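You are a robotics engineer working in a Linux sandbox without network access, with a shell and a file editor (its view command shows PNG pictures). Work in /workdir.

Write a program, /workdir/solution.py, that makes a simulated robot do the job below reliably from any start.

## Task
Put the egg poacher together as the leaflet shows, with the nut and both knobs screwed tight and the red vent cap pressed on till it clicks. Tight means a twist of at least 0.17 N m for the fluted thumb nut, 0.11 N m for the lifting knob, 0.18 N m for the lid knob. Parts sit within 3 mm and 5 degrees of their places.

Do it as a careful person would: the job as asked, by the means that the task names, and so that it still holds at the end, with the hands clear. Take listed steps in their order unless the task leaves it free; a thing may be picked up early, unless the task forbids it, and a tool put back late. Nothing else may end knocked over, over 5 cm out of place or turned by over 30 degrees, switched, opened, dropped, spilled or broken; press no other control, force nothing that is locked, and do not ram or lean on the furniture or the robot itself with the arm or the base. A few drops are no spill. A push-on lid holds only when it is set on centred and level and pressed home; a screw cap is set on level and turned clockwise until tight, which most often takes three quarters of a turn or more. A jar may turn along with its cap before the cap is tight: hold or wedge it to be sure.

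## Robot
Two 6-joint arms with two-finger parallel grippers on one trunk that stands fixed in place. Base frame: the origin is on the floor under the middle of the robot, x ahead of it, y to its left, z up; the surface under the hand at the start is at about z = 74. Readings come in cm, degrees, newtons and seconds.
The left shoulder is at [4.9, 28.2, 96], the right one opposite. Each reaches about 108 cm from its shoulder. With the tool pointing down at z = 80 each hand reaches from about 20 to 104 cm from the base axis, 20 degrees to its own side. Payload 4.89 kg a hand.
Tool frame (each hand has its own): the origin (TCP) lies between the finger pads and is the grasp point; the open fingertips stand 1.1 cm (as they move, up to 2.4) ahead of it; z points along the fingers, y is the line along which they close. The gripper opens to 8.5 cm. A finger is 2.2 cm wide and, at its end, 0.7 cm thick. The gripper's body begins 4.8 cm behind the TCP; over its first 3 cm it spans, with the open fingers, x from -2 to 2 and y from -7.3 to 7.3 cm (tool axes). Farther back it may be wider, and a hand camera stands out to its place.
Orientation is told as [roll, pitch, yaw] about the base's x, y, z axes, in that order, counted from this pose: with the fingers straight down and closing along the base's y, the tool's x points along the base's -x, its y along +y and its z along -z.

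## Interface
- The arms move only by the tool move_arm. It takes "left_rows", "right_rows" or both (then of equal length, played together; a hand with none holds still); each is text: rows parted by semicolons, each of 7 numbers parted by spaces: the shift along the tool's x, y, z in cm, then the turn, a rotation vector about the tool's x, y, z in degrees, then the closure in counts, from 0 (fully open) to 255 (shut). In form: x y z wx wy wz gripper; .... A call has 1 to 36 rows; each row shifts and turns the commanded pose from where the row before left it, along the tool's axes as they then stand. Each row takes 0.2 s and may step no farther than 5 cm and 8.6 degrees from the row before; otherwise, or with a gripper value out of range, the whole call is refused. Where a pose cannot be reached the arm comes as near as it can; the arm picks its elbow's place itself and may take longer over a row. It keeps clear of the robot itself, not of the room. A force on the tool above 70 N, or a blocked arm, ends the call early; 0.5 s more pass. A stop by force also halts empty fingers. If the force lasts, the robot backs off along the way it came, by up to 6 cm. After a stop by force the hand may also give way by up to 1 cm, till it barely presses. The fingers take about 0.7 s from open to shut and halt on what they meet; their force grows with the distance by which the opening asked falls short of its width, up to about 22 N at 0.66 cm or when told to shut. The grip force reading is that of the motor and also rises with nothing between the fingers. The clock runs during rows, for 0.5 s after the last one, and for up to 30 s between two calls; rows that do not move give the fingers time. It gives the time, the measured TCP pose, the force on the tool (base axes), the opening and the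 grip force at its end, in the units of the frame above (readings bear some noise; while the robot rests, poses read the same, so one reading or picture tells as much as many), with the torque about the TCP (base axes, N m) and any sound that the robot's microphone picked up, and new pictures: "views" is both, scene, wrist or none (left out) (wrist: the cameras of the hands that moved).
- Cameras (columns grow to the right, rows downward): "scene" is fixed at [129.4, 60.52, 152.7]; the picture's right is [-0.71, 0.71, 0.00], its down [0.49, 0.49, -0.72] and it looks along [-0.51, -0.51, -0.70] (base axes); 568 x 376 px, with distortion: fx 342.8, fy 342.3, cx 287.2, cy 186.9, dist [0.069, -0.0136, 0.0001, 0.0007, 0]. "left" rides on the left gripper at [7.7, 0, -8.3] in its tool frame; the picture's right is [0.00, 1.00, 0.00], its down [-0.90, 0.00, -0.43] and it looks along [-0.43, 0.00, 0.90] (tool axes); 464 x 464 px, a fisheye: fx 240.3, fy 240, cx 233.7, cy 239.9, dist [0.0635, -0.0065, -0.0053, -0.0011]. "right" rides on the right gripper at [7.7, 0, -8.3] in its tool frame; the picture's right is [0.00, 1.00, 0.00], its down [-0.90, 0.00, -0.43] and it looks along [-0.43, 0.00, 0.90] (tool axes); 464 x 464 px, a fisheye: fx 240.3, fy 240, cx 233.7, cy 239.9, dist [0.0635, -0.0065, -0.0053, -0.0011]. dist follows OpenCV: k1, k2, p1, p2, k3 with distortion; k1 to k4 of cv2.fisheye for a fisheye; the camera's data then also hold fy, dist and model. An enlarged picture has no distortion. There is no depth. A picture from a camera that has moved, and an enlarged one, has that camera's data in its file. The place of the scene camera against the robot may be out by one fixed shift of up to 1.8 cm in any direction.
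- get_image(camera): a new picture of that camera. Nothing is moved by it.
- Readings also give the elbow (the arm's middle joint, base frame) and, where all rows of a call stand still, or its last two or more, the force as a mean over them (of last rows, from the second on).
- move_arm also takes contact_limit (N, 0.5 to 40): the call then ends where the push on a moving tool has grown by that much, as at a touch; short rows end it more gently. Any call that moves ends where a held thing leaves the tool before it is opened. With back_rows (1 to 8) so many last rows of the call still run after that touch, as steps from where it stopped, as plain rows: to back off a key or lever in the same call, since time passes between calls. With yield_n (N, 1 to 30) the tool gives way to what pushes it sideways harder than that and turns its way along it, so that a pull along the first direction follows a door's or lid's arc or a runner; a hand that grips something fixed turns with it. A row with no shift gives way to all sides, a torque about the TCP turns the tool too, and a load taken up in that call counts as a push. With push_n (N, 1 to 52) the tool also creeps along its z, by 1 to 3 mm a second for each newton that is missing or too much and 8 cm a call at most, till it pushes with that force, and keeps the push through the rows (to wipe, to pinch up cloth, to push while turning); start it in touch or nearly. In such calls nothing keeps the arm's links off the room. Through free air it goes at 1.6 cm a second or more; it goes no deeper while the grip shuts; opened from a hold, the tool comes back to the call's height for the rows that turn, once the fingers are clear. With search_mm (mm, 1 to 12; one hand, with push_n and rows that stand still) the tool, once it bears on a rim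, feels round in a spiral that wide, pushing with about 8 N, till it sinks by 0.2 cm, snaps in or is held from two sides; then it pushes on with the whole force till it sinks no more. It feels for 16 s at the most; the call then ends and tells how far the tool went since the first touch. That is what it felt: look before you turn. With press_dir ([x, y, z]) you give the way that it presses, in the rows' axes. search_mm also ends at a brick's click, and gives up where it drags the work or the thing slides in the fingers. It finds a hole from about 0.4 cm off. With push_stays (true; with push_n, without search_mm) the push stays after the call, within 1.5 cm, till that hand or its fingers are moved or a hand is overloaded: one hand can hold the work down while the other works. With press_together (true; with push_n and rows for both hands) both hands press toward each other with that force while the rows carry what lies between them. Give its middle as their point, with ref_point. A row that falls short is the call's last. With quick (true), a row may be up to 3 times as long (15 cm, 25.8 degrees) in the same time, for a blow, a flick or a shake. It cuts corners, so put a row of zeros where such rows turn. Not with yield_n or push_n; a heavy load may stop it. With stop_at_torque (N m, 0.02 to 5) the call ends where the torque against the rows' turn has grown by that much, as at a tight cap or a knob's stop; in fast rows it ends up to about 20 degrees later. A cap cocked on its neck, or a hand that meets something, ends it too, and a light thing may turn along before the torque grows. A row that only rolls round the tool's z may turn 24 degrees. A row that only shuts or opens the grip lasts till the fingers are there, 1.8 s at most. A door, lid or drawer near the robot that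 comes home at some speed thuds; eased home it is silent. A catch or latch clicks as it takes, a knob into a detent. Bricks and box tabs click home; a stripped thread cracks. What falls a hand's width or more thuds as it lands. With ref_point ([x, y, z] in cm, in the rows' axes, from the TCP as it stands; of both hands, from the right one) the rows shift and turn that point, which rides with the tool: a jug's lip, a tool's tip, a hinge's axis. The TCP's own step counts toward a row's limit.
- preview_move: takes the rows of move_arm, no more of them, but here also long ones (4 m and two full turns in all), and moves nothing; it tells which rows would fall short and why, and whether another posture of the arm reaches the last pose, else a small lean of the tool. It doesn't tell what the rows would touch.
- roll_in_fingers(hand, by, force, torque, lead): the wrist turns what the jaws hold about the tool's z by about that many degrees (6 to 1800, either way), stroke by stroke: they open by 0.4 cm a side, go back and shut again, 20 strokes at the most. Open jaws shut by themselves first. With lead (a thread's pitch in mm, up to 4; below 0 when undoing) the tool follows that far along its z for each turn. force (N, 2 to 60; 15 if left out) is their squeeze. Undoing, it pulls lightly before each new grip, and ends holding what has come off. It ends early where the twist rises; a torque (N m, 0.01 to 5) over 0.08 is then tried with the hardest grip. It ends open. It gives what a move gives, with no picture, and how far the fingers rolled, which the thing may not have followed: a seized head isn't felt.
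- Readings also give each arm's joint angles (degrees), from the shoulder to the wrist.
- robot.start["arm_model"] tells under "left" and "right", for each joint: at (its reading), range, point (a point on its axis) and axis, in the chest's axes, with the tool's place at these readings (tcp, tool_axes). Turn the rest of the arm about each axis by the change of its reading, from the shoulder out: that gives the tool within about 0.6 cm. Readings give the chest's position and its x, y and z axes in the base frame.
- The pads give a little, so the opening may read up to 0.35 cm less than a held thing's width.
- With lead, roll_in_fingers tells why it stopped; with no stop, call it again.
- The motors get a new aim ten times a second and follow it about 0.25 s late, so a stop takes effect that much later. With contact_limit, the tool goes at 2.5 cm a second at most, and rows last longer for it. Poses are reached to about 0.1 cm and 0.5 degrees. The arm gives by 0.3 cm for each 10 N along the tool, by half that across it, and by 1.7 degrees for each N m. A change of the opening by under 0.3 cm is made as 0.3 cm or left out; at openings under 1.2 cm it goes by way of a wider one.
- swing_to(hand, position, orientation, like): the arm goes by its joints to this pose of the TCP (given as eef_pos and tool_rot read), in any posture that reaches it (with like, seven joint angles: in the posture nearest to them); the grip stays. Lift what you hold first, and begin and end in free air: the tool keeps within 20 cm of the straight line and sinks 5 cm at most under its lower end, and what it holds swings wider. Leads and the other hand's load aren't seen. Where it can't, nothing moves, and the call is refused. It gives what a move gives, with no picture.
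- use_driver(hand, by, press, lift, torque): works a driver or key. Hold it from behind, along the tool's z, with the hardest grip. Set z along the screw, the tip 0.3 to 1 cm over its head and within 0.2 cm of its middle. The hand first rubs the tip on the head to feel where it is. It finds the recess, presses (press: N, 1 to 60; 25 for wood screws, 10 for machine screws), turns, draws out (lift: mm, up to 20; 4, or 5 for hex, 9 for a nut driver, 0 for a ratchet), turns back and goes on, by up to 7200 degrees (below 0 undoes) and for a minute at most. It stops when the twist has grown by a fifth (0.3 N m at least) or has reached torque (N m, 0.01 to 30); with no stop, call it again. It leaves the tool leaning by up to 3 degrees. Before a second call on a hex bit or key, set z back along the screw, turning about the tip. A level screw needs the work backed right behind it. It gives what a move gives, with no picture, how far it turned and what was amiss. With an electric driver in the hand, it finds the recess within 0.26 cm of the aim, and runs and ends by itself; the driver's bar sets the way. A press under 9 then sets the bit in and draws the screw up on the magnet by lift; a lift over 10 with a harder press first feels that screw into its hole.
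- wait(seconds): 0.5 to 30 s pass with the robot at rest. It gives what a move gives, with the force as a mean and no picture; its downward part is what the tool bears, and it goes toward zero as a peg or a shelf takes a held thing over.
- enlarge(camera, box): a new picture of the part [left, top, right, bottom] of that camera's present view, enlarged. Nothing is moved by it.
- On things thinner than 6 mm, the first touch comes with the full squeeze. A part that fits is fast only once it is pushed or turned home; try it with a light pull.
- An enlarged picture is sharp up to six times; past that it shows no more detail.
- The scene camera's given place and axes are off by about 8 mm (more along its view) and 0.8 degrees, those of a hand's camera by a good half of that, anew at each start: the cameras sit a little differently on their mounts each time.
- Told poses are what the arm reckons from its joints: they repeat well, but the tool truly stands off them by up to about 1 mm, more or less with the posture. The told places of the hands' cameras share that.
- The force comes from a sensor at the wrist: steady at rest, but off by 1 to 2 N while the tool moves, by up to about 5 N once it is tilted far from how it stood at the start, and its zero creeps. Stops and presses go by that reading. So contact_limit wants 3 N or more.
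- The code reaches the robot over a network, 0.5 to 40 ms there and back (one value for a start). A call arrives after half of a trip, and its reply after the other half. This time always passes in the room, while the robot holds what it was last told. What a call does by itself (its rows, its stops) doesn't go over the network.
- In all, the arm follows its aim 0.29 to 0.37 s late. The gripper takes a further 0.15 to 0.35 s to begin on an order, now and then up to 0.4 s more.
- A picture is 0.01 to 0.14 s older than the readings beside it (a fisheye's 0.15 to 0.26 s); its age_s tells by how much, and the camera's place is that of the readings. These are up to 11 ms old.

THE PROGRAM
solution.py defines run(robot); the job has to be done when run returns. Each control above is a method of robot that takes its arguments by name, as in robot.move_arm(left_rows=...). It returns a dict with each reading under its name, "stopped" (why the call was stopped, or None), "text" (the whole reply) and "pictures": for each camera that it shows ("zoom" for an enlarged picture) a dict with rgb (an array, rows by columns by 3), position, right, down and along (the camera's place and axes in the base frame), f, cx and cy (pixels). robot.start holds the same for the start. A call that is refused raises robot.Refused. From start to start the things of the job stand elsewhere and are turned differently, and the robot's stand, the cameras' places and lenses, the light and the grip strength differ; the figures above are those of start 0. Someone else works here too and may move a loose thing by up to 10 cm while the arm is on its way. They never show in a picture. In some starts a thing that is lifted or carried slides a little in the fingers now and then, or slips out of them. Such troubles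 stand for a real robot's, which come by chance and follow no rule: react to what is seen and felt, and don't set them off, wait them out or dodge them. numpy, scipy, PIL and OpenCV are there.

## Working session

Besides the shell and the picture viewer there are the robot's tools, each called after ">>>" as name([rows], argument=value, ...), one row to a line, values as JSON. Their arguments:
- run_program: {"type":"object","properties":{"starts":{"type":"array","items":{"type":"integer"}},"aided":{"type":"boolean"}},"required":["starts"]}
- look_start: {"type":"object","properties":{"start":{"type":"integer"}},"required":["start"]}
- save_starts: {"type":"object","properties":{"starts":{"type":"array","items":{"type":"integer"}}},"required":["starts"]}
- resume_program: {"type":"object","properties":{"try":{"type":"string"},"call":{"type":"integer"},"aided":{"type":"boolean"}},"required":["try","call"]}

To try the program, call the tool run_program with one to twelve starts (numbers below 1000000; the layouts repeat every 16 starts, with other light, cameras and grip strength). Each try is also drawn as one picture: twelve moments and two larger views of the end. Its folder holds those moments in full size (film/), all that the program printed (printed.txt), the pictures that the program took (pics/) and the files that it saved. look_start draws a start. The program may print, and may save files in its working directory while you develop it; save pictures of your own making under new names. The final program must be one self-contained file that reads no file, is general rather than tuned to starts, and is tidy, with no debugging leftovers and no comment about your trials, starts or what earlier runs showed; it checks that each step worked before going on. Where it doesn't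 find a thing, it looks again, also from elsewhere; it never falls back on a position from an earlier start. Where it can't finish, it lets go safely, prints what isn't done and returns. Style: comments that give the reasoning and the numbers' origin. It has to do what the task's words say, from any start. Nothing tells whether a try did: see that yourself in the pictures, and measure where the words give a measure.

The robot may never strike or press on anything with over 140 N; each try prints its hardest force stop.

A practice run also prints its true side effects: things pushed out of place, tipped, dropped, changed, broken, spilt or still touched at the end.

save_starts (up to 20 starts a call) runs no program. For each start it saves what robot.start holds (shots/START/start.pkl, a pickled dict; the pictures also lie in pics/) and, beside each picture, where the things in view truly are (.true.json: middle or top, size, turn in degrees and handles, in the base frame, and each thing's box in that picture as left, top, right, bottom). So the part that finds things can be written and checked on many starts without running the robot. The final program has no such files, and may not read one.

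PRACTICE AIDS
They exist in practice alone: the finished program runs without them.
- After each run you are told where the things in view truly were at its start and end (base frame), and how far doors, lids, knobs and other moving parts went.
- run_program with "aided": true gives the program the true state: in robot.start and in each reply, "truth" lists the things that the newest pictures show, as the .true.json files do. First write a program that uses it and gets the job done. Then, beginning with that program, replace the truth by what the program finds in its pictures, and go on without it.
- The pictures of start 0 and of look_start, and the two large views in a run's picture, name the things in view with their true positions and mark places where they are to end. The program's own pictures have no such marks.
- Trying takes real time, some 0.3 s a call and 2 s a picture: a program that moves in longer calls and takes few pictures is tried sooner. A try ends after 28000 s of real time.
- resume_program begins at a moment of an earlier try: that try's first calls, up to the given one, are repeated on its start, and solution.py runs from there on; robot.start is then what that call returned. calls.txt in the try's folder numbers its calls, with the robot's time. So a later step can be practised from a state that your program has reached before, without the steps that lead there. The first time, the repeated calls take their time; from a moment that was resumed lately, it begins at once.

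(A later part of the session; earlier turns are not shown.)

```bash
cd /workdir; grep -n "met something\|was stopped" src/*; cat src/80_job*
```

```text
src/45_hand.py:131:                raise Trouble("the hand met something")
src/60_work.py:105:            raise Trouble(f"the {hand.name} arm was stopped: {reply['stopped']}")
# ----------------------------------------------------------------------------
# The job
# ----------------------------------------------------------------------------

# The measured radius and height (cm) of the stud that a small part goes on.
STUDS = {NUT: (0.3, 0.8), LIFTING_KNOB: (0.395, 0.7), LID_KNOB: (0.39, 0.88), CAP: (0.4, 0.8)}
# The pitch (cm) is measured; tight (N m) is the task's. The trivet and the lid would
# turn along, so they are pressed down (N) while the thread runs and as it tightens.
Thread = namedtuple("Thread", "pitch tight running_push tightening_push")
# seats are poses in the frame of the part named by on. The part is brought in
# rise cm above its seat and can first touch entry cm above it. It is in if it
# comes to rest between the heights rests: one that is well past its entry slides
# home by itself, and one that goes deeper has caught and swung in the fingers.
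Step = namedtuple("Step", "kind on seats rise entry rests thread", defaults=[(-0.35, 0.55), None])


def any_turn(x, z):
    return [level(x, 0, z, a) for a in ALL_ROUND]


CUP_STEP = Step(CUP, PLATE, [level(0, 0, -2.3, a) @ shift(HOLE_RING) for a in HOLES], 8.0, 3.2)
STEPS = [
    Step(HANDLE, PAN, [HANDLE_SEAT], 4.5, 2.4),
    Step(NUT, PAN, any_turn(13.6, 6.2), 3.5, 0.8, (0.4, 1.0), Thread(0.11, 0.17, 2, 2)),
    Step(TRIVET, PAN, [level(0, 0, 0.4, a) for a in (0, 120, 240)], 8.5, 6.7),
    Step(PLATE, TRIVET, [level(0, 0, 3.25, a) for a in (0, 90, 180, 270)], 5.5, 3.4),
    Step(LIFTING_KNOB, PLATE, any_turn(0, 1.85), 4.0, 0.8, (0.4, 1.0), Thread(0.12, 0.11, 8, 18)),
    CUP_STEP, CUP_STEP, CUP_STEP, CUP_STEP,
    Step(LID, PAN, [level(0, 0, 6.3, VENT)], 4.0, 0.9, (-0.35, 0.25)),
    Step(GUARD, LID, any_turn(0, 4.82), 5.0, 2.1),
    Step(LID_KNOB, LID, any_turn(0, 6.02), 4.0, 0.9, (0.3, 1.0), Thread(0.12, 0.18, 11, 24)),
    Step(CAP, LID, any_turn(6.0, 3.02), 4.0, 0.9, (-0.2, 0.45)),
]
STEP_OF = {step.kind: step for step in STEPS}
SEATED = 0.25            # cm; the task allows 0.3
MOST_SLIDE = 0.45        # cm; a part that has slid farther is set down and taken anew
MOST_SHIFT, MOST_TURN = 0.15, 2.5        # half of what the task allows
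SIDE_STEP = 0.12         # cm; about what a chamfer makes up for
SIDE_STEPS = [(0, 0), (0, 0), (1, 0), (-1, 0), (0, 1), (0, -1), (0, 0), (1, 1), (-1, -1), (1, -1), (-1, 1)]
LEAST_TURNS = 2          # half of what the shortest thread takes
ROLL_A_ROW = 20          # degrees; 24 are allowed
HARD_GRIP = 3.0          # the cost from which a grip is so strained that the part is better swept nearer
HARD_SEAT = 2.8          # and that of a seat at which the arm is nearly straight, with under 0.5 cm of room
ATTEMPTS = 14            # at one step, counting its checks
TABLE = 74.0             # the stated height; the survey measures it


class Fitter(Handler):
    def place_of(self, kind):
        """Where a part sits in the finished poacher."""
        step = STEP_OF.get(kind)
        return self.place_of(step.on) @ step.seats[0] if step else self.the(PAN).pose

    def goal_of(self, step):
        poses = self.place_of(step.on) @ np.array(step.seats)
        taken = [rider.pose for rider in self.the(step.on).riders if rider.kind is step.kind]
        free = np.array([pose for pose in poses if all(flat_gap(pose, other) > 2 for other in taken)])
        return Goal(free, raised(free, step.rise), [g for g in step.kind.grips if g.fits], step.thread is not None)

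    def shut_in(self, kind):
        """The loose parts that this one, in its place, would touch or make hard to grip."""
        later = self.supposing([p for p in self.parts if p.kind is not kind] + [Part(kind, self.place_of(kind))])
        for part in self.parts:
            if part.loose and part.kind is not kind:
                apart = later.the(kind).distance(apply(part.pose, part.kind.shape.corners)).min()
                if apart < 1.5 or (apart < 15 and later.ease(part) > max(2.5, self.ease(part) + 0.3)):
                    yield part

    def aside(self, part):
        return self.detour(part, part.pose, self.goal_of(STEP_OF[part.kind]))

    def next_move(self, parts, goal):
        """The next move that brings one of parts toward the goal: the part to move,
        the move (None if there is no plain one), and whether it ends at the goal."""
        moves = [(part, move, True) for part in parts if (move := self.direct(part, part.pose, goal))]
        moves = moves or [(part, move, False) for part in parts if (move := self.detour(part, part.pose, goal))]
        if moves:
            return min(moves, key=lambda option: option[1].cost)
        ease = self.ease(parts[0])
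        for other in sorted(self.parts, key=lambda other: flat_gap(other.pose, parts[0].pose)):
            if other.loose and other is not parts[0] and flat_gap(other.pose, parts[0].pose) < 30:
                without = self.supposing([part for part in self.parts if part is not other])
                if without.ease(parts[0]) < ease - 0.3 and (move := self.aside(other)):
                    return other, move, False
        return parts[0], None, False

    def fetch(self, kind, goal=None):
        """Takes a part with a grip that suits the goal, or else its seat; gives the hand and the pose to go to."""
        for _ in range(8):
            self.put_right()
            parts = [part for part in self.parts if part.kind is kind and part.loose]
            part, move, final = self.next_move(parts, goal or self.goal_of(STEP_OF[kind]))
            if not move:
                self.stand_up(part)
                continue
            self.take(part, move)
            if final:
                return move.hand, move.goal
            self.put_down(move.hand, move.goal)
        raise Trouble(f"the {kind.name} could not be brought within reach")

    def make_room(self, kind):
        """Moves away the loose parts that this one would shut in."""
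        for part in list(self.shut_in(kind)):
            if move := self.aside(part):
                self.take(part, move)
                self.put_down(move.hand, move.goal)

    def seat_cost(self, step):
        goal = self.goal_of(step)
        return min(self.goal_costs(hand, None, grip, goal).min() + grip.cost
                   for hand in self.hands for grip in goal.grips)

    def bring_within_reach(self, step):
        """Slides the pan if it stands so that an arm would all but touch the leaflet, or not reach the seat."""
        if self.seat_cost(step) > HARD_SEAT and (slide := self.best_slide(lambda: self.seat_cost(step))) is not None:
            self.move_pan(slide)
        if self.seat_cost(step) == np.inf:
            self.doubt_pan()
            raise Trouble(f"the place of the {step.kind.name} is out of reach")

    def sweep_in(self):
        """While the handle is still loose, pushes into reach with it what lies too far off."""
        for part in self.parts:
            while (part.loose and part.kind not in (HANDLE, TRIVET) and part.swept < 3
                   and self.ease_alone(part, part.pose) > HARD_GRIP and (goal := self.sweeps(part))):
                part.swept += 1
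                hand, start = self.fetch(HANDLE, goal)
                stroke = goal.entries[self.goal_costs(hand, hand.part, hand.grip, goal).argmin()] @ inv(start)
                self.touch_down(hand, start)
                # It glides just over the table, so as to catch even a flat part.
                hand.line(raised(hand.pose, 0.12 - GIVE[2] * hand.push), still=1)
                hand.line(stroke @ hand.aim, 0.4, contact_limit=2 * TOUCH)
                part.pose, part.lost = stroke @ part.pose, True
                hand.line(shift(*-0.15 * stroke[:3, 3]) @ raised(hand.aim, 0.3), 0.5)
                hand.line(hand.aim @ shift(z=-BACK_OFF))
                self.park(hand, False)
                self.put_right()

    def look_pose(self, hand, kind, hover):
        """From where the hand sees the seat. The handle hides the pins below it and
        the lid the whole pan, so these two are held to one side."""
        if kind is HANDLE:
            poses = np.array([hover @ shift(y=y) for y in (5, -5)])
        elif kind is LID:
            axis = level(*self.the(PAN).pose[:3, 3])
            aside = shift(*(-10 * hover[:3, 0] * [1, 1, 0] + 8 * UP)) @ hover
            poses = np.array([axis @ turn(z=a) @ inv(axis) @ aside for a in sorted(range(-180, 180, 30), key=abs)])
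        else:
            return hover
        costs = self.pose_costs(hand, poses, hand.opening, [hand.part], self.load_of(hand))
        return poses[np.argmin(costs + 0.15 * np.arange(len(poses)))]

    def find_stud(self, hand, seat, radius, height):
        """A stud must be met within 0.15 cm, so the seat is corrected by a close-up of the stud alone."""
        shape = Shape([stud(radius, 0, height)], floor=-1)
        views = [hand.close_up(apply(seat, shape.corners))]
        for span in (0.45, 1.0):     # the wider the search, the more other edges may pass for the stud
            found, share = fit(shape, views, search(shape, views, [seat], span, 0.03), np.eye(6, 2) * 0.1, (3, 2.5))
            if share > 0.5:
                return found
        return seat

    def insert(self, hand, step, seat):
        """Lines the held part up with its seat by sight, and lowers it in; what catches is tried again."""
        part, kind, base = hand.part, step.kind, self.the(step.on)
        for _ in range(6):
            self.travel(hand, self.look_pose(hand, kind, raised(base.pose @ seat @ hand.hold, step.rise)))
            if self.see_hold(hand) > MOST_SLIDE:
                raise Trouble(f"the {kind.name} has slid in the fingers")
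            before = base.pose
            focus = (base.pose @ seat)[:3, 3] + min(step.entry, 2.4) * UP
            self.measure(hand, base, 1.0, 0, None if step.thread or step.on is PAN else focus)
            if kind is LID:      # the bit of rim in view only shows that the pan is still there
                base.move(before)
            goal = self.find_stud(hand, base.pose @ seat, *STUDS[kind]) if kind in STUDS else base.pose @ seat
            goal = shift(*part.allowance) @ goal
            if kind in (HANDLE, LID):
                self.travel(hand, raised(goal @ hand.hold, step.rise))
            left = self.lower(hand, goal, step.entry + 0.4)
            if step.rests[0] < left < step.rests[1]:
                part.join(base, seat if kind is CUP else step.seats[0])
                if not step.thread or self.start_thread(hand, step.thread):
                    return
                part.part_from_base()
                hand.tare = None
            self.allow_for_catch(hand)
            hand.line(raised(hand.pose, step.rise - left), 0.5)
        self.doubt_pan()
        raise Trouble(f"the {kind.name} does not go in")

    def allow_for_catch(self, hand):
        """A wall or a chamfer pushes the hand the way that the part should go. Without
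        such a push, the next tries go once more by sight and then a little to each side."""
        part, pushed = hand.part, np.zeros(2) if hand.tare is None else (hand.force - hand.tare)[:2]
        part.catches += 1
        if np.linalg.norm(pushed) > 1.3 and np.linalg.norm(part.allowance) < 2.5 * SIDE_STEP:
            part.allowance = part.allowance + SIDE_STEP * pushed / np.linalg.norm(pushed)
        else:
            part.allowance = SIDE_STEP * np.array(SIDE_STEPS[part.catches % len(SIDE_STEPS)])

    def free_roll(self, hand, way):
        """How far the wrist can roll from here, clockwise (way 1) or back (-1)."""
        angles = np.arange(5, 340, 5)
        poses = np.array([hand.aim @ turn(z=way * a) for a in angles])
        q, ok = hand.arm.solve(poses)
        # Where the arm has little room already, it is enough not to lose any.
        room = self.arm_room(hand, q, hand.grip.opening, [hand.part])
        ok &= room > min(LEAST_ROOM, room[0] - 0.1)
        return 5 * int(np.argmin(np.r_[ok, False]))

    def regrip(self, hand, tool):
        """Opens, rolls back as far as the wrist can by whole flats, and shuts again about tool."""
        period = hand.part.kind.period or 5
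        unloaded = raised(hand.aim, GIVE[2] * hand.push)
        hand.play([unloaded])
        hand.move_fingers(hand.grip.opening)
        hand.tare = None
        angle = self.free_roll(hand, -1) // period * period
        rows = math.ceil(angle / ROLL_A_ROW)
        hand.play([hand.aim @ turn(z=-angle * k / rows) for k in range(1, rows + 1)], still=1)
        hand.settle(tool_pose(tool, yaw_of(hand.pose)))
        hand.tare, zero = hand.force, hand.torque[2]
        hand.move_fingers(0)
        self.check_hold(hand)
        return zero

    def start_thread(self, hand, thread):
        """Makes the first stroke about the part's own axis, however it lies in the fingers, and gives
        whether the thread has taken. If not, the part would fall off as soon as the fingers open."""
        # The fingers centre it between them; any offset seen that way is the camera's error.
        hand.hold = hand.hold @ shift(y=inv(hand.hold)[1, 3])
        axis = level(*hand.held_pose[:3, 3])
        first = raised(hand.aim, GIVE[2] * (hand.push - min(thread.running_push, 5)))
        angles = np.arange(8, self.free_roll(hand, 1), 8)
        hand.play([first] + [axis @ level(0, 0, -thread.pitch * a / 360, -a) @ inv(axis) @ first for a in angles],
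                  stop_at_torque=0.12)
        hand.part.turns, down = 0, hand.aim
        # Once the pads have given, a pull meets at least the 4 N that the lid
        # weighs, or plate and trivet together; a free hand reads up to 1.1 N.
        for lift in GIVE[2] * (hand.push + 7) + np.array([0, 0.15, 0.3, 0.6]):
            hand.play([raised(down, lift)], still=4)
            self.check_hold(hand)
            if hand.push < -2.2:
                hand.line(down, 0.15, still=1)
                return True
        return False

    def screw(self, hand, thread):
        """Runs the held nut or knob down its thread, stroke by stroke, and tightens it."""
        part, lift = hand.part, hand.grip.hold[2, 3]
        x, y, height = hand.held_pose[:3, 3] + lift * UP
        home = (part.base.pose @ part.seat)[2, 3] + lift
        hand.hold = hand.grip.hold
        # Every thread is home within seven turns.
        for _ in range(16):
            zero = self.regrip(hand, (x, y, max(height, home)))
            pressed = raised(hand.aim, -GIVE[2] * thread.running_push)
            angle = self.free_roll(hand, 1)
            angles = np.linspace(0, angle, math.ceil(angle / ROLL_A_ROW) + 1)
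            reply = hand.play([pressed] + [pressed @ level(0, 0, thread.pitch * a / 360, a) for a in angles],
                              stop_at_torque=min(0.65 * thread.tight, 0.09))
            height = hand.pose[2, 3]
            part.turns += angle / 360 * (not reply["stopped"])
            if reply["stopped"] or height < home + 0.05:
                if self.free_roll(hand, 1) < 45:
                    zero = self.regrip(hand, (x, y, max(height, home)))
                if self.tighten(hand, thread, zero, (x, y, max(height, home))):
                    # The hand's height alone may mislead, since the pads creep up on the part.
                    if part.turns < LEAST_TURNS and height > home + SEATED + 0.1:
                        self.unscrew(hand, thread)
                        raise Trouble(f"the {part.kind.name} was stuck above its seat")
                    part.fast = True
                    return
        raise Trouble(f"the {part.kind.name} does not get tight")

    def unscrew(self, hand, thread):
        """Turns the held nut or knob back till it comes off."""
        hand.play([raised(hand.aim, GIVE[2] * hand.push)])
        hand.tare = None
        for _ in range(2):
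            hand.call("roll_in_fingers", hand=hand.name, by=-1800, lead=-10 * thread.pitch, force=30)
            if hand.opening < hand.grip.width + 0.3:
                hand.part.part_from_base()
                hand.line(raised(hand.pose, 3), 0.5)
                return

    def tighten(self, hand, thread, zero, tool):
        """Turns on by small steps, reading the twist at rest, till it is well over
        the task's figure: the reading is uncertain by 0.03 N m."""
        aim = raised(hand.aim, GIVE[2] * (hand.push - thread.tightening_push))
        twists = []
        for angle in range(0, 42, 3):
            hand.play([aim @ turn(z=angle)], still=2)
            twists.append(hand.torque[2] - zero)
            if twists[-1] > thread.tight + 0.06:
                return True
        if hand.part.kind is NUT and max(twists) > 0.1:
            return self.wring(hand, thread, tool)
        return max(twists) > thread.tight + 0.035

    def wring(self, hand, thread, tool):
        """On the smooth nut a weak grip slips little above the task's figure. But the nut creeps on
        under the slipping fingers, by about 1 degree or 0.01 N m for each 300 degrees of theirs.
        The pads relax as soon as the wrist halts, so only the higher readings tell the twist."""
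        twists = []
        for _ in range(10):
            zero = self.regrip(hand, tool)
            aim = hand.aim
            for angle in range(15, self.free_roll(hand, 1) + 1, 15):
                hand.play([aim @ turn(z=angle)])
                twists.append(hand.torque[2] - zero)
                crept = 0.01 * 15 * len(twists) / 300
                if len(twists) >= 10 and np.percentile(twists, 80) + crept > thread.tight + 0.04:
                    return True
        return False

    def press_cap(self, cap):
        """Presses the cap home with the shut fingertips, harder by steps, till it snaps on."""
        tip = cap.pose[:3, 3] + (tip_ahead(0) + CAP.shape.corners[:, 2].max()) * UP
        tools = np.array([tool_pose(tip, yaw) for yaw in ALL_ROUND])
        options = [(cost + gap(hand.pose, tool)[1] / 200 + flat_gap(hand.pose, tool) / 50, hand, tool)
                   for hand in self.hands for cost, tool in zip(self.pose_costs(hand, tools, 0, [cap]), tools)]
        _, hand, tool = min(options, key=lambda option: option[0])
        self.travel(hand, raised(tool, 4), 0)
        hand.settle(raised(tool, 1.8))
        hand.tare, hand.heard = hand.force, ""
        hand.line(raised(tool, -0.2), 0.1, contact_limit=TOUCH)
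        # Push fits take up to 45 N, so a cap that bears more without a sound is on already.
        for _ in range(10):
            cap.fast = "snap" in hand.heard or "click" in hand.heard or hand.push > 48
            if cap.fast or hand.pose[2, 3] < tool[2, 3] - 0.6:
                break
            hand.line(raised(hand.aim, -GIVE[2] * min(10, 53 - hand.push)), 0.1, still=2)
        cap.fast &= abs(hand.pose[2, 3] - tool[2, 3]) < SEATED + 0.1
        hand.line(raised(hand.pose, 4), 0.4)
        hand.tare = None

    def install(self, step):
        """Brings a part to its place and leaves it there."""
        if step.kind is HANDLE:
            self.sweep_in()
        if step.kind in (HANDLE, LID):
            self.make_room(step.kind)
        self.bring_within_reach(step)
        hand, place = self.fetch(step.kind)
        part, base, seat = hand.part, self.the(step.on), inv(self.place_of(step.on)) @ place
        base.recount_turn(self.place_of(step.on))
        try:
            self.insert(hand, step, seat)
        except Trouble:
            # A trivet dropped over the pan may land in its place, where a search could hardly tell it from the floor.
            if step.kind is TRIVET and part.lost and flat_gap(part.pose, place) < 12:
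                part.pose, part.lost = base.pose @ seat, False
                part.join(base, step.seats[0])
            raise
        if step.thread:
            self.screw(hand, step.thread)
        self.leave_seated(hand)

    def leave_seated(self, hand):
        part = hand.part
        self.let_go(hand, raised(hand.pose, BACK_OFF))
        part.pose = part.base.pose @ part.seat

    def finish(self, part):
        """Makes sure that a part sits as it should, and puts right what doesn't."""
        thread = STEP_OF[part.kind].thread
        for _ in range(5):
            correction = self.inspect(part)
            if thread and not part.fast:
                hand, grip = self.best_grip(part, part.pose[None], True)
                self.seize(part, hand, grip)
                hand.tare = hand.force
                self.screw(hand, thread)
                self.leave_seated(hand)
            elif part.kind is CAP and not part.fast:
                self.press_cap(part)
            elif correction:
                self.adjust(part, correction)
            else:
                part.checked = True
                return
        raise Trouble(f"the {part.kind.name} does not sit as it should")

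    def tell_quarter(self, hand, plate):
        """The plate looks alike after a quarter turn, but the trivet that the knob has
        clamped to it doesn't. Its arms show through the holes till the cups are in."""
        views = self.views_of(hand, plate.base, 1.0)
        plate.recount_turn(max((plate.pose @ turn(z=angle) for angle in range(0, 360, 90)),
                               key=lambda pose: fit(TRIVET.shape, views, pose @ inv(plate.seat), 0.3 * UPRIGHT)[1]))

    def see_seated(self, hand, part):
        """Measures a fitted part and what it sits on; gives whether it is there."""
        kind, base, pan = part.kind, part.base, self.the(PAN)
        if self.the(LID).loose:
            self.measure(hand, pan, 1.0)
        if base is not pan:
            self.measure(hand, base, 1.0, 180 * (kind in (LIFTING_KNOB, LID_KNOB)))
        if kind is LIFTING_KNOB and base.riders == [part]:
            self.tell_quarter(hand, base)
        views = self.views_of(hand, part, 1.0)
        pose, _ = locate(kind, views, part.pose, 0.8, 180 if STEP_OF[kind].thread or kind is TRIVET else 10,
                         DROOPING if kind is HANDLE else UPRIGHT)
        there = shows(part, views, pose) and flat_gap(pose, base.pose @ part.seat) < 0.6
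        if there:
            part.pose = level(*pose[:2, 3], part.pose[2, 3], yaw_of(pose))
        return there or part.fast and kind is not CAP        # a tight thread has been felt, and needs no picture

    def inspect(self, part):
        """Looks at a fitted part from above, if need be from two sides. Gives the shift and turn that
        would set it straight, or None if it is. With a knob that is the part which it holds
        fast: tightening may have turned that along."""
        kind, base = part.kind, part.base
        judged = base if kind in (LIFTING_KNOB, LID_KNOB) else part
        point = judged.middle if kind is HANDLE else np.r_[judged.pose[:2, 3], judged.middle[2]]
        hand = self.go_to_see(point, 20 + judged.kind.shape.radius)
        if not (self.see_seated(hand, part)
                or self.see_seated(self.go_to_see(point, 20 + judged.kind.shape.radius, yaw_of(hand.pose) + 90), part)):
            part.part_from_base()
            part.lost = True
            raise Trouble(f"the {kind.name} is not in its place")
        if kind is CUP and self.correction(base):      # the cup has turned the plate
            self.the(LIFTING_KNOB).checked = False
        if kind in (TRIVET, PLATE, CUP):
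            return self.correction(part, base.pose @ part.seat, kind is TRIVET)
        return self.correction(base) if judged is base else None

    def correction(self, part, place=None, shifts=True):
        """The shift and turn that bring a part to its place, or None if they are small.
        A part that hangs in a hole or on a stud can only be turned. With its knob on, the plate
        turns the trivet along, and the two together fit the leaflet in one way only."""
        place = self.place_of(part.kind) if place is None else place
        off = (place - part.pose)[:2, 3] * shifts
        angle = wrap(yaw_of(place) - yaw_of(part.pose), 360 if part.riders else part.kind.period)
        # What rides on the plate or the lid sits up to 6 cm from its middle, and shifts as it turns.
        most_turn = math.degrees(MOST_SHIFT / 6) if part.riders else MOST_TURN
        return (off, angle) if abs(angle) > most_turn or np.linalg.norm(off) > MOST_SHIFT else None

    def adjust(self, part, correction):
        """Grips a seated part, lifts it a little with what hangs on it, and sets it straight."""
        off, angle = correction
        shares = np.linspace(0, 1, math.ceil(abs(angle) / 15) + 2)
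        poses = np.array([shift(*off * k) @ part.pose @ turn(z=angle * k) for k in shares])
        hand, grip = self.best_grip(part, poses)
        tools = poses @ grip.hold
        self.travel(hand, tools[0] @ shift(z=-BACK_OFF), grip.opening)
        self.grasp(hand, part, grip, tools[0])
        lifted = raised(tools, 0.25)
        hand.line(lifted[0], 0.1)
        hand.play([pose for a, b in zip(lifted, lifted[1:]) for pose in straight(a, b, 0.1, 5)], still=1)
        hand.line(tools[-1], 0.1, still=1, contact_limit=TOUCH + 2)
        hand.move_fingers(grip.opening)
        hand.line(raised(hand.pose, BACK_OFF), 0.8)
        judged = part.base if STEP_OF[part.kind].thread else part
        judged.move(poses[-1] @ inv(part.pose) @ judged.pose)

    def to_do(self):
        """The leaflet's steps whose parts have not been seen to sit as they should, each with its part if it is on."""
        joined, steps = [part for part in self.parts if part.base], []
        for step in STEPS:
            part = next((part for part in joined if part.kind is step.kind), None)
            joined = [other for other in joined if other is not part]
            steps += [(step, part)] * (part is None or not part.checked)
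        return steps

    def assemble(self):
        """Works through the leaflet; after any trouble it takes up the first open step again."""
        attempts, fewest = 0, len(STEPS)
        while steps := self.to_do():
            if len(steps) < fewest:
                attempts, fewest = 0, len(steps)
            (step, part), attempts = steps[0], attempts + 1
            if attempts > ATTEMPTS:
                raise Trouble(f"the {step.kind.name} could not be fitted")
            try:
                self.put_right()
                if part and part.base:
                    self.finish(part)
                else:
                    self.install(step)
            except SETBACKS as trouble:
                print(f"Trying again, since {trouble}.")

    def clear_hands(self):
        """Lets go of what is still held, and takes the hands away."""
        for hand in self.hands:
            try:
                self.empty(hand)
                self.rest(hand)
            except Trouble:
                hand.line(hand.aim @ shift(z=-2 * BACK_OFF), contact_limit=2 * TOUCH)


def run(robot):
    fitter = Fitter([Hand(robot, name) for name in ("left", "right")], TABLE)
    try:
        try:
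            fitter.survey()
        except SETBACKS as trouble:
            print(f"Looking over the table again, since {trouble}.")
            fitter.survey()
        fitter.assemble()
        print("The egg poacher is put together.")
    except SETBACKS as trouble:
        print(f"Stopped, since {trouble}. Not done:", ", ".join(step.kind.name for step, _ in fitter.to_do()))
    fitter.clear_hands()
```

```bash
cd /workdir; cat src/45_hand.py; sed -n 1,330p src/60_work.py
```

```text
# ----------------------------------------------------------------------------
# Driving one hand
# ----------------------------------------------------------------------------

ROWS_A_CALL = 36
SHUT = 255
TOUCH = 4.0              # N; the force reading is off by up to 2 N in motion
SHARPEST_BOX = 78        # px; an enlarged picture is sharp up to six times
LEAST_FIELD = 8.0        # cm; a closer view shows more detail than the shapes have
GIVE = np.array([0.015, 0.015, 0.03])    # cm per N across and along an upright tool, as stated


class Trouble(Exception):
    """A step did not work; it may be tried again."""


# A blank or blocked picture leaves a fit nothing to work on, which numpy and OpenCV tell by their own errors.
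SETBACKS = (Trouble, ValueError, IndexError, cv2.error)


def straight(start, goal, step, step_angle=6.0):
    """Evenly spaced poses on the straight line from start (left out) to goal."""
    six = six_of(inv(start) @ goal)
    count = math.ceil(max(np.linalg.norm(six[:3]) / step, np.linalg.norm(six[3:]) / step_angle, 1))
    return [start @ nudge(six * k / count) for k in range(1, count + 1)]


def paced(poses, pace):
    """Picks one pose a row from a finely drawn way: at most pace cm and twice
    as many degrees apart, and slow at ends and bends, where the arm's lag
    would cut the corner."""
    fine = np.array(poses[:1].tolist() + [p for a, b in zip(poses, poses[1:]) for p in straight(a, b, 0.25, 0.5)])
    steps = np.array([six_of(inv(a) @ b) for a, b in zip(fine, fine[1:])])
    length = np.maximum(np.linalg.norm(steps[:, :3], axis=1), np.linalg.norm(steps[:, 3:], axis=1) / 2) + 1e-9
    at = np.r_[0, np.cumsum(length)]
    heading = np.diff(fine[:, :3, 3], axis=0) / length[:, None]
    bends = np.r_[0, at[1:-1][np.linalg.norm(np.diff(heading, axis=0), axis=1) > 0.4], at[-1]]
    picked, k = [], 0
    while k < len(fine) - 1:
        stride = min(pace, 0.7 + 0.45 * abs(bends - at[k]).min())
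        k = max(k + 1, np.searchsorted(at, at[k] + stride, "right") - 1)
        picked.append(fine[k])
    return picked


class Hand:
    """An arm with its gripper and camera, and their latest readings."""

    def __init__(self, robot, name):
        self.robot, self.name = robot, name
        chest = shift(*robot.start["chest position"])
        chest[:3, :3] = np.transpose(robot.start["chest axes"])
        self.arm = Arm(robot.start["arm_model"][name], chest)
        self.read(robot.start)
        self.aim = self.pose         # the commanded pose, from which rows count
        self.first_view = View(robot.start["pictures"][name])
        self.camera = inv(self.pose) @ self.first_view.told
        self.mount = np.eye(4)       # the camera's error, once it is measured
        self.closure = 0
        self.part = self.grip = None
        self.hold = None             # the tool's pose in the held part's frame, as last seen
        self.taken = None            # that pose as it was taken, what a free fit then got wrong, and its share
        self.tare = None             # the free force reading, while the hand works in touch
        self.heard = ""

    def read(self, reply):
        def get(key):
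            return np.array(reply[f"{self.name}_{key}"], float)

        self.pose = shift(*get("eef_pos"))
        self.pose[:3, :3] = Rotation.from_euler("xyz", get("tool_rot"), degrees=True).as_matrix() @ TOOL_DOWN[:3, :3]
        self.opening = float(get("opening"))
        self.force, self.torque = get("contact_force"), get("wrist_torque")

    def call(self, control, **arguments):
        try:
            reply = getattr(self.robot, control)(**arguments)
        except self.robot.Refused as refusal:
            self.aim = self.pose
            raise Trouble(f"a move was refused: {refusal}")
        # After a slip the fingers need a moment to shut and show it.
        self.read(self.robot.wait(seconds=1) if "left the tool" in reply["text"] else reply)
        self.heard += reply["text"]
        if "leant on" in reply["text"]:
            self.arm.spare += 0.7
            reply["stopped"] = reply["stopped"] or "the arm touched something"
        bent = np.zeros(3) if self.tare is None else GIVE * (self.force - self.tare)
        # The arm lands within about 0.05 cm and 0.3 degrees of its aim, by chance;
        # chasing that would double it. A larger difference is no chance.
        off = six_of(inv(self.aim) @ shift(*-bent) @ self.pose)
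        lost = bool(reply["stopped"]) or control != "move_arm"
        shares = [1.0 if lost or np.linalg.norm(v) > most else 0.25 for v, most in ((off[:3], 0.11), (off[3:], 0.5))]
        self.aim = self.aim @ nudge(off * np.repeat(shares, 3))
        return reply

    @property
    def posture(self):
        return self.arm.solve(self.pose)[0]

    @property
    def push(self):
        """How hard the hand presses down."""
        return 0.0 if self.tare is None else self.force[2] - self.tare[2]

    @property
    def held_pose(self):
        return self.pose @ inv(self.hold)

    def play(self, poses, still=0, closures=None, **options):
        """One row for each pose, then some that stand still. Gives the last reply."""
        poses = list(poses) or [self.aim]
        poses += poses[-1:] * still
        closures = closures or [self.closure] * len(poses)
        for first in range(0, len(poses), ROWS_A_CALL):
            rows = []
            for pose, closure in zip(poses[first:first + ROWS_A_CALL], closures[first:]):
                rows.append(" ".join(f"{v:.4f}" for v in six_of(inv(self.aim) @ pose)) + f" {closure}")
                self.aim = pose
            reply = self.call("move_arm", **{f"{self.name}_rows": ";".join(rows)}, **options)
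            if reply["stopped"]:
                break
        return reply

    def line(self, goal, step=1.0, **options):
        return self.play(straight(self.aim, goal, step, min(6.0, 4 * step)), **options)

    def settle(self, goal, step=0.6):
        """Goes straight to a pose near by, as exactly as the arm can."""
        for _ in range(3):
            if self.line(goal, step, still=1)["stopped"]:
                raise Trouble("the hand met something")
            far, angle = gap(self.pose, goal)
            if far < 0.11 and angle < 0.5:
                return

    def set_closure(self, opening):
        self.closure = int(np.clip(round(SHUT * (1 - opening / FULL_OPENING)), 0, SHUT))

    def move_fingers(self, opening):
        """They begin up to 0.75 s late and need 0.7 s for their whole way."""
        self.set_closure(opening)
        return self.play([self.aim], still=4)

    def blinds(self):
        return [(solid, self.pose) for solid in hand_solids(round(self.opening, 1))]

    def picture(self):
        return View(self.robot.get_image(camera=self.name)["pictures"][self.name], self.mount, self.blinds())

    def close_up(self, points, margin=0.5):
        """An enlarged picture of these points, with margin cm around them."""
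        view = copy.copy(self.first_view)
        view.pose = self.pose @ self.camera @ self.mount
        size = view.rgb.shape[0]
        uv = np.clip(view.pixels(points), 0, size)
        low, high = uv.min(0), uv.max(0)
        pixel = view.pixel_size(points.mean(0))
        side = int(np.clip(max(*(high - low + 2 * margin / pixel), LEAST_FIELD / pixel), SHARPEST_BOX, 0.8 * size))
        left, top = (int(v) for v in np.clip((low + high - side) / 2, 0, size - side))
        reply = self.robot.enlarge(camera=self.name, box=[left, top, left + side, top + side])
        return View(reply["pictures"]["zoom"], self.mount, self.blinds())


# ----------------------------------------------------------------------------
# Moving about, and finding out where things are
# ----------------------------------------------------------------------------

# TCP places (x, y to the hand's own side, height over the table) that together
# show all that the arms reach; the later ones are for a second look.
LOOKOUTS = [(60, 12, 36), (84, 12, 32), (84, 42, 32), (58, 45, 34)]
MORE_LOOKOUTS = [(45, 30, 38), (72, 28, 33), (72, 0, 34), (72, 58, 33), (90, 28, 31), (42, 55, 36)]
LEAST_SCORE = 0.55       # a part in plain view scores over 0.7 by its colours
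LEAST_SHARE = 0.42       # and shows edges along over half its outline; a wrong one seldom 0.4
SURE_SHARE = 0.58        # and hardly ever this much
FAINT = 0.2              # the score of the faintest patch that is worth a look, and of a mere guess

Finding = namedtuple("Finding", "merit part hand view")
Clue = namedtuple("Clue", "score middle span")
Hint = namedtuple("Hint", "merit pose view floor")


def shows(part, views, pose):
    """The share of the part's outline that the pictures show at this pose, or 0 if it is too small. More is
    asked of a coloured part that stands free, which has edges all round, and of the loose handle, half of
    whose outline fits any straight edge."""
    plain = part.kind in HUE_OF and not part.fallen or part.kind is HANDLE and part.loose
    share = evidence(part.look.shape, views, pose)[1]
    return share if share > (SURE_SHARE if plain else LEAST_SHARE) else 0


def all_round(kind, pose):
    """The corners of a pan whose bracket may lie anywhere around it."""
    return np.vstack([apply(pose @ turn(z=a), kind.shape.corners) for a in range(0, 360, 45)])


def alike(kind, other):
    """Whether two different kinds are so near in size that one may be taken for the other."""
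    return kind is not other and 2 / 3 < kind.shape.radius / other.shape.radius < 3 / 2


def best_choice(findings):
    """The findings that best fill the leaflet's list without standing on one another. A lid
    may pass for a better pan than the pan itself, so each is also tried as the first choice."""
    clashes = {(a.part, b.part) for a in findings for b in findings if a is b or a.part.covers(b.part.middle)}

    def taking(order):
        chosen = []
        for finding in order:
            part, others = finding.part, [other.part for other in chosen]
            if (sum(other.kind is part.kind for other in others) < COUNTS[part.kind]
                    and not any((part, other) in clashes or (other, part) in clashes for other in others)):
                chosen.append(finding)
        return chosen

    order, best = sorted(findings, key=lambda finding: -finding.merit), []
    for first in order:
        best = max(best, taking([first] + best + order), key=lambda chosen: sum(f.merit for f in chosen))
    return best


class Surveyor(Planner):
    def rest_pose(self, hand):
        """Out to its own side and high, where it hides nothing and leaves the other hand the table."""
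        return tool_pose((48, math.copysign(58, hand.arm.shoulder[1]), self.table + 38), 0)

    def load_of(self, hand):
        if not hand.part:
            return None
        balls = hand.part.kind.balls.copy()
        balls[:, :3] = apply(inv(hand.hold), balls[:, :3])
        return balls

    def check_hold(self, hand):
        """The fingers shut further if the part has left them."""
        part = hand.part
        if part and hand.opening < 0.6 * hand.grip.width:
            if part.base:
                part.part_from_base()
            part.pose = hand.held_pose
            part.pose = shift(*part.middle[:2], self.table) @ shift(*-part.kind.shape.middle[:2])
            part.lost, hand.part, hand.tare = True, None, None
            if flat_gap(part.pose, self.the(PAN).pose) < 20 and self.the(LID).loose:      # it may have struck the cups
                for other in self.parts:
                    other.checked &= other.kind is not CUP
            raise Trouble(f"the {part.kind.name} has slipped out of the fingers")

    def rest(self, hand):
        if gap(hand.pose, self.rest_pose(hand))[0] > 3:
            self.drive(hand, self.rest_pose(hand), hand.opening)

    def travel(self, hand, goal, opening=None):
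        """Brings a hand to goal by a free way; the other one makes room first."""
        for other in self.hands:
            if other is not hand:
                self.rest(other)
        self.drive(hand, goal, hand.opening if opening is None else opening)

    def drive(self, hand, goal, opening):
        way = self.way(hand, hand.pose, goal, max(opening, hand.opening), [hand.part], self.load_of(hand))
        if way is None:
            raise Trouble("there is no free way")
        if not hand.part:
            hand.set_closure(opening)
        hand.tare = None
        reply = hand.play(paced(way, 3.0 if hand.part else 4.0), still=2)
        self.check_hold(hand)
        if reply["stopped"]:
            raise Trouble(f"the {hand.name} arm was stopped: {reply['stopped']}")

    def viewpoint(self, hand, point, yaw, lean, distance):
        """The tool's pose that has point in the middle of the picture."""
        pose = tool_pose((0, 0, 0), yaw, lean)
        camera = pose @ hand.camera
        return shift(*(point - distance * camera[:3, 2] - camera[:3, 3])) @ pose

    def heading_to(self, hand, point):
        return math.degrees(math.atan2(*(point - hand.arm.shoulder)[1::-1]))

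    def viewpoints(self, point, distance, heading, lean, part):
        """The poses from which a hand sees point from that far, each with its cost and hand. The
        best come nearest to this heading (else their arm's) and lean, with nothing hiding the part."""
        options = []
        for hand in self.hands:
            first = self.heading_to(hand, point) if heading is None else heading
            angles = list(itertools.product(range(-150, 181, 30), (0, -12, 12, 24)))
            poses = np.array([self.viewpoint(hand, point, first + a, b, distance) for a, b in angles])
            costs = self.pose_costs(hand, poses, FULL_OPENING, [part])
            costs += [abs(a) / 150 + abs(b - lean) / 30 for a, b in angles]
            if part:
                sights = point + np.linspace(0.1, 0.7, 30)[:, None] * ((poses @ hand.camera)[:, None, :3, 3] - point)
                costs += np.maximum(1 - self.room(sights, 0, [part]), 0)
            options += [(cost + flat_gap(hand.pose, pose) / 100, hand, pose)
                        for cost, pose in zip(costs, poses) if np.isfinite(cost)]
        return options

    def go_to_see(self, point, distance, heading=None, lean=0, part=None):
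        """Brings a camera that far from point, or at the edge of the reach a little farther. Gives its hand."""
        for farther in (0, 6, 12):
            if options := self.viewpoints(point, distance + farther, heading, lean, part):
                _, hand, pose = min(options, key=lambda option: option[0])
                self.travel(hand, pose, FULL_OPENING)
                return hand
        raise Trouble("no camera can be brought there")

    def lookouts(self, places):
        """Visits these lookouts with each hand, as far as it can."""
        for hand in self.hands:
            for x, y, height in places:
                pose = tool_pose((x, math.copysign(y, hand.arm.shoulder[1]), self.table + height), 0)
                if np.isfinite(self.pose_costs(hand, pose[None], FULL_OPENING)[0]):
                    self.travel(hand, pose, FULL_OPENING)
                    yield hand

    def on_table(self, view, pose):
        """The pose moved along the line of sight till it stands on the table."""
        way = pose[:3, 3] - view.pose[:3, 3]
        return level(*(pose[:3, 3] + way * (self.table - pose[2, 3]) / way[2]), yaw_of(pose))

    def scan(self, hand, view, kinds, known):
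        """Takes a close look at whatever resembles one of kinds and is not a known part."""
        hues, findings = HueMap(view, self.table), []
        for kind in kinds:
            for score, _, pose in hues.sightings(kind, COUNTS[kind] + 1):
                part = Part(kind, pose)
                sure = known + [finding.part for finding in findings if finding.merit > 0.6]
                if score < LEAST_SCORE or any(o.covers(part.middle) and not alike(o.kind, kind) for o in sure):
                    continue
                close = hand.close_up(all_round(kind, pose) if kind is PAN else apply(pose, kind.shape.corners), 1.5)
                pose, share = identify(kind, close, pose)
                if share > LEAST_SHARE:
                    findings.append(Finding(score * share, Part(kind, self.on_table(close, pose)), hand, close))
        return findings

    def survey(self):
        """Finds every part and the leaflet, and calibrates both hand cameras."""
        self.parts = [Part(UNSEEN, shift(z=self.table))]
        views, findings, chosen = [], [], []
        for places in (LOOKOUTS, MORE_LOOKOUTS):
            for hand in self.lookouts(places):
                views.append(hand.picture())
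                findings += self.scan(hand, views[-1], COUNTS, [f.part for f in findings if f.merit > 0.6])
            chosen = best_choice(findings)
            missing = [kind.name for kind, count in COUNTS.items() if sum(c.part.kind is kind for c in chosen) < count]
            if not missing:
                break
        else:
            raise Trouble(f"the {' and the '.join(missing)} could not be found")
        self.parts = [Part(LEAFLET, find_leaflet(views, self.table))] + [finding.part for finding in chosen]

        self.table = float(np.mean([self.calibrate(hand) for hand in self.hands[::-1]]))
        for view in views:
            hand = min(self.hands, key=lambda h: np.linalg.norm(view.told[:3, 3] - h.arm.shoulder))
            view.pose = view.told @ hand.mount
        self.the(LEAFLET).pose = find_leaflet(views, self.table)
        for _, part, hand, view in chosen:
            seen = inv(view.pose) @ part.pose
            view.pose = view.told @ hand.mount
            part.pose = self.on_table(view, view.pose @ seen)
        corners = np.vstack([apply(part.pose, part.kind.shape.corners)[:, :2]
                             for part in self.parts if part.kind is not LEAFLET])
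        self.bare = corners[ConvexHull(corners).vertices]
        self.look_at_each()

    def look_at_each(self):
        """From a lookout a small part may be placed 2 cm wrongly, which is too much to tell
        whether it is within reach or in the way. So each one is measured from near by."""
        self.find_pan()
        for part in sorted(self.parts, key=lambda part: part.middle[1]):
            if part.loose:
                with suppress(Trouble):      # it is then looked for
                    self.measure(self.go_to_see(part.middle, 20 + part.kind.shape.radius, part=part), part, 2.0, 180)

    def calibrate(self, hand):
        """Measures how the camera sits on its mount, by looking at one part
        from five sides. Gives the height of the part's foot: the table's."""
        orbit = [(-110, 0, 1.15), (-55, 20, 0.9), (0, -20, 1.1), (55, 15, 0.9), (110, 0, 1.15)]
        tours = []
        for part in self.parts:
            if part.kind in (PLATE, CUP, LID):
                heading, distance = self.heading_to(hand, part.middle), 20 + part.kind.shape.radius
                poses = np.array([self.viewpoint(hand, part.middle, heading + a, lean, distance * k)
                                  for a, lean, k in orbit])
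                costs = self.pose_costs(hand, poses, FULL_OPENING)
                tours.append((np.minimum(costs, 3).sum() + 2 * (part.kind is LID), part, poses[np.isfinite(costs)]))
        for _, part, poses in sorted(tours, key=lambda tour: tour[0]):
            views = []
            for pose in poses:
                self.travel(hand, pose, FULL_OPENING)
                views.append(hand.close_up(apply(part.pose, part.kind.shape.corners), 2.0))
            if len(views) >= 3:
                mount, pose, share = fit_mount(part.kind.shape, views, part.pose)
                if share > 0.7:
                    hand.mount = mount
                    return pose[2, 3]
        raise Trouble(f"the {hand.name} camera could not be calibrated")

    def screens(self, part, eye):
        """The solids of other parts that stand in front of this one, and the share of it that they leave in sight."""
        corners = apply(part.pose, part.look.shape.corners)
        probes, found = corners[::len(corners) // 150 + 1], []
        seen = np.ones(len(probes), bool)
        for other in self.parts:
            if other is not part and not other.astray and other.kind is not part.look.includes:
                back = inv(other.pose)
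                for solid in other.kind.shape.solids:
                    hidden = solid.hides(apply(back, probes), apply(back, eye), 0.3)
                    found += [(solid, other.pose)] * bool(hidden.any())
                    seen &= ~hidden
        return found, seen.mean()

    def views_of(self, hand, part, margin, focus=None):
        """Close-ups of a part and of a spot on it; the parts in front of it become blinds."""
        if hand.part:
            hand.part.pose = hand.held_pose
        views = [hand.close_up(apply(part.pose, patch), margin) for patch in part.look.patches]
        views += [] if focus is None else [hand.close_up(focus[None])]
        screens, _ = self.screens(part, views[0].pose[:3, 3])
        for view in views:
            view.blinds += screens
        return views

    def measure(self, hand, part, span=1.2, sweep=0.0, focus=None):
        """Corrects the pose of a part that stands where it was, or near by."""
        views = self.views_of(hand, part, span, focus)
        pose, _ = locate(part.look, views, part.pose, span, 0 if part.fallen else sweep, on_the_level(part.pose))
        if not shows(part, views, pose):
            part.lost = True
            raise Trouble(f"the {part.kind.name} is not where it was")
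        part.move(pose)

    def searching(self, point):
        """Brings a camera over point from several sides, then over the whole table."""
        for distance, heading in ((32, None), (38, 80), (38, -80)):
            with suppress(Trouble):
                yield self.go_to_see(point, distance, heading)
        yield from self.lookouts(LOOKOUTS + MORE_LOOKOUTS)

    def room_for(self, part, poses):
        """How far a lost part would be from the known ones; below 0 it would sink into them."""
        known = self.supposing([other for other in self.parts if not other.astray])
        return known.room(place_balls(poses, part.kind.balls), part.kind.balls[:, 3])

    def could_rest(self, part, pose):
        """Whether it would neither float nor sink, nor be one of its like that is known to stand
        there. Bodies are told as solid, so a part in a hollow seems to sink by up to half its radius."""
        if any(other.kind is part.kind and other is not part and not other.astray
               and math.dist(other.middle, apply(pose, part.kind.shape.middle)) < 2 for other in self.parts):
            return False
        room, height = self.room_for(part, pose[None])[0], part.kind.shape.lowest(pose) - self.table
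        stands = height < 0.8 and (part.kind.girth or abs(wrap(tilt_of(pose), 90)) < 8)      # else it must lean
        return height > -0.5 and room > -0.5 * (1 + part.kind.shape.radius) and bool(stands or room < 0.8)

    def clues(self, view, part, last):
        """Where a lost part may lie: at patches of its hue that no other part explains, on the table or
        on what stands in front of it. A grey part makes no patch on others, so there it is guessed."""
        kind, pan, clues = part.kind, self.the(PAN), []
        known = [other for other in self.parts if not other.astray
                 and (kind not in HUE_OF or other.kind in (kind, LEAFLET))]
        for score, _, pose in HueMap(view, self.table, known).sightings(kind, 4, True):
            way = view.pose[:3, 3] - pose[:3, 3]
            poses = np.array([shift(*(way * height / way[2])) @ pose for height in np.arange(0, 15, 0.25)])
            free = self.room_for(part, poses) > -0.4
            landings = [poses[0], *poses[1:][free[1:] & ~free[:-1]]]
            clues += [Clue(min(score, 0.6), apply(landing, kind.shape.middle), 2.5)
                      for landing in landings if score > FAINT]
        if kind not in HUE_OF and flat_gap(last, pan.pose) < 30:
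            heights = (0.45, 4.0, 7.0) if self.the(LID).loose else (8.5,)       # its floor, the plate, its rim; the lid
            clues += [Clue(FAINT, pan.pose[:3, 3] + (z + kind.shape.middle[2]) * UP, 9.0) for z in heights]
        return clues + [Clue(FAINT, apply(last, kind.shape.middle), 8.0)] * (not kind.girth)

    def hint(self, hand, part, clue):
        """The pose near a clue that best matches one close-up."""
        kind = part.kind
        part.pose = shift(*clue.middle - kind.shape.middle)
        views = self.views_of(hand, part, clue.span + 2.5)
        floor = part.pose[2, 3] if part.pose[2, 3] < self.table + 1 else None
        starts = guesses(kind, views, clue.middle, clue.span, floor)
        fits = [climb(kind, views, starts[0], 2.0 * (floor is None))] + settled(kind, views, starts, floor)
        # One picture tells little of the distance, so a pose that would float or sink only counts for less.
        if floor is not None and not kind.girth:
            fits = [(pose, share - 0.2 * (not self.could_rest(part, pose))) for pose, share in fits]
        pose, share = max(fits, key=lambda result: result[1])
        # A few edges fit anywhere, so a pose that is mostly hidden counts for less.
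        in_view = views[0].unhidden(apply(pose, kind.shape.corners)).mean()
        return Hint(clue.score + share * min(1, 1.5 * in_view), pose, views[0], floor)

    def examine(self, part, hint):
        """Looks from three sides, slanting enough to show a bore, to tell how a
        part lies. Gives the share of its outline that is seen, or 0 if it isn't there."""
        kind, views, part.pose = part.kind, [hint.view], hint.pose
        first = math.degrees(math.atan2(*(part.middle - hint.view.pose[:3, 3])[1::-1]))
        for heading in (first, first + 120, first - 120):
            hand = self.go_to_see(part.middle, 20 + kind.shape.radius, heading, 24 if kind.girth else 0, part)
```

```bash
cd /workdir; cat dev/hook* | head -80; ls dev | tr '\n' ' '; cat build.py
```

```text
# ======================= DEV HOOK =======================
import sys, os, pickle, json, time
class Tap:
    def __init__(s, robot):
        s.r = robot; s.start = robot.start; s.Refused = robot.Refused; s.n = 0; s.log = open('log.txt', 'w', buffering=1); s.t = 0; s.rec = []
    def __getattr__(s, name):
        def f(**k):
            t0 = time.time()
            r = getattr(s.r, name)(**k); s.n += 1; s.t = r.get('t', s.t); s.last = r
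            h = k.get('hand') or ('left' if 'left_rows' in k else 'right' if 'right_rows' in k else None)
            o = {a: b for a, b in k.items() if not a.endswith('_rows')}
            n = len(k[h + '_rows'].split(';')) if name == 'move_arm' else ''
            x = ''
            if h: x = f"{h[0]} p{r[h+'_eef_pos']} r{r[h+'_tool_rot']} F{r[h+'_contact_force']} T{r[h+'_wrist_torque']} op{r[h+'_opening']}".replace(', ', ' ')
            extra = ''
            if name not in ('enlarge', 'get_image'):
                extra = ' | '.join(l for l in r['text'].split('\n') if l and not l.startswith(('left joints','right joints','left_', 'right_', 't:', 'chest', 'truth')))[:400]
            say(f"  #{s.n} t{s.t} {name}{n} {o or ''} {x} {extra}")
            s.rec.append((name, k, {a: ({c: {d: e for d, e in p.items() if d != 'rgb'} for c, p in b.items()} if a == 'pictures' else b) for a, b in r.items()}))
            return r
        return f
def say(*a):
    print(*a, file=TAP.log)
def pp(T): return f"({T[0,3]:.2f} {T[1,3]:.2f} {T[2,3]:.2f} y{yaw_of(T):.1f} t{tilt_of(T):.1f})"
def p6(T): return '[' + ' '.join(f'{v:.2f}' for v in six_of(T)) + ']'
KIND = {'poacher pan':PAN,'pan handle':HANDLE,'three-armed trivet':TRIVET,'cup plate':PLATE,'poaching cup':CUP,'poacher lid':LID,'finger guard':GUARD,'fluted thumb nut':NUT,'lifting knob':LIFTING_KNOB,'lid knob':LID_KNOB,'vent cap':CAP,'leaflet':LEAFLET}
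def true_pose(t):
    k=KIND[t['name']];T=level(t['centre'][0],t['centre'][1],t['foot_top_z'][0],t['yaw'])
    if k is PAN: return T@shift(-2.8)
    if k is HANDLE: return T@shift(-7.8)
    if k is TRIVET: return T@shift(0,-1.98)
    if k is LID: return T@turn(z=-90)
    if k is LEAFLET: return T@turn(z=-90)@shift(9.55)
    if k is LIFTING_KNOB: return T@turn(z=30)
    return T
def overlay(view, items, tag):
    im = cv2.convertScaleAbs(np.ascontiguousarray(view.rgb[:, :, ::-1]), alpha=1.3)
    for (shape, pose), col in zip(items, [(0,255,0),(255,0,255),(255,255,0),(0,255,255)]*4):
        for u in view.outline(shape, pose, 300)[1]: im[int(round(u[1])), int(round(u[0]))] = col
    cv2.putText(im, tag, (3, 14), 0, 0.5, (0, 255, 255), 1)
    cv2.imwrite(f'ov_{TAP.n:03d}_{tag.split()[0]}.jpg', im)
base0.py c0.py c1.py c2.py c3.py c4.py c5.py c6.py c7.py c8.py d1.py e1.py e2.py e3.py e4.py e5.py e6.py ed.py ev1.py f1.py f2.py f3.py g1.py g2.py g3.py g4.py g5.py g6.py g7.py g8.py h1.py h2.py h3.py h4.py h5.py h6.py h7.py hook.py hv.py ih.py ins.pkl lay.py leaf.py lf.py lg.sh lib.py lint.py ln.py mont.py mounts.pkl n1.py q1.py res.py resume.txt s1.py s2.py s3.py st.py stats.py survey sv.py t1.py tp.py tr.py truth.py tw.py v1.py v2.py x1.py x2.py x3.py x4.py x5.py x6.py x7.py x8.py x9.py xa.py xb.py xl.py xp.py xq.py y2.py y5.py y9.py yl.py import sys,glob
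s=''.join(open(f).read() for f in sorted(glob.glob('/workdir/src/[0-9]*.py'))).rstrip()+'\n'
for f in sys.argv[1:]: s+=open('/workdir/dev/'+f+'.py').read()
open('/workdir/solution.py','w').write(s)
compile(s,'solution.py','exec')
```

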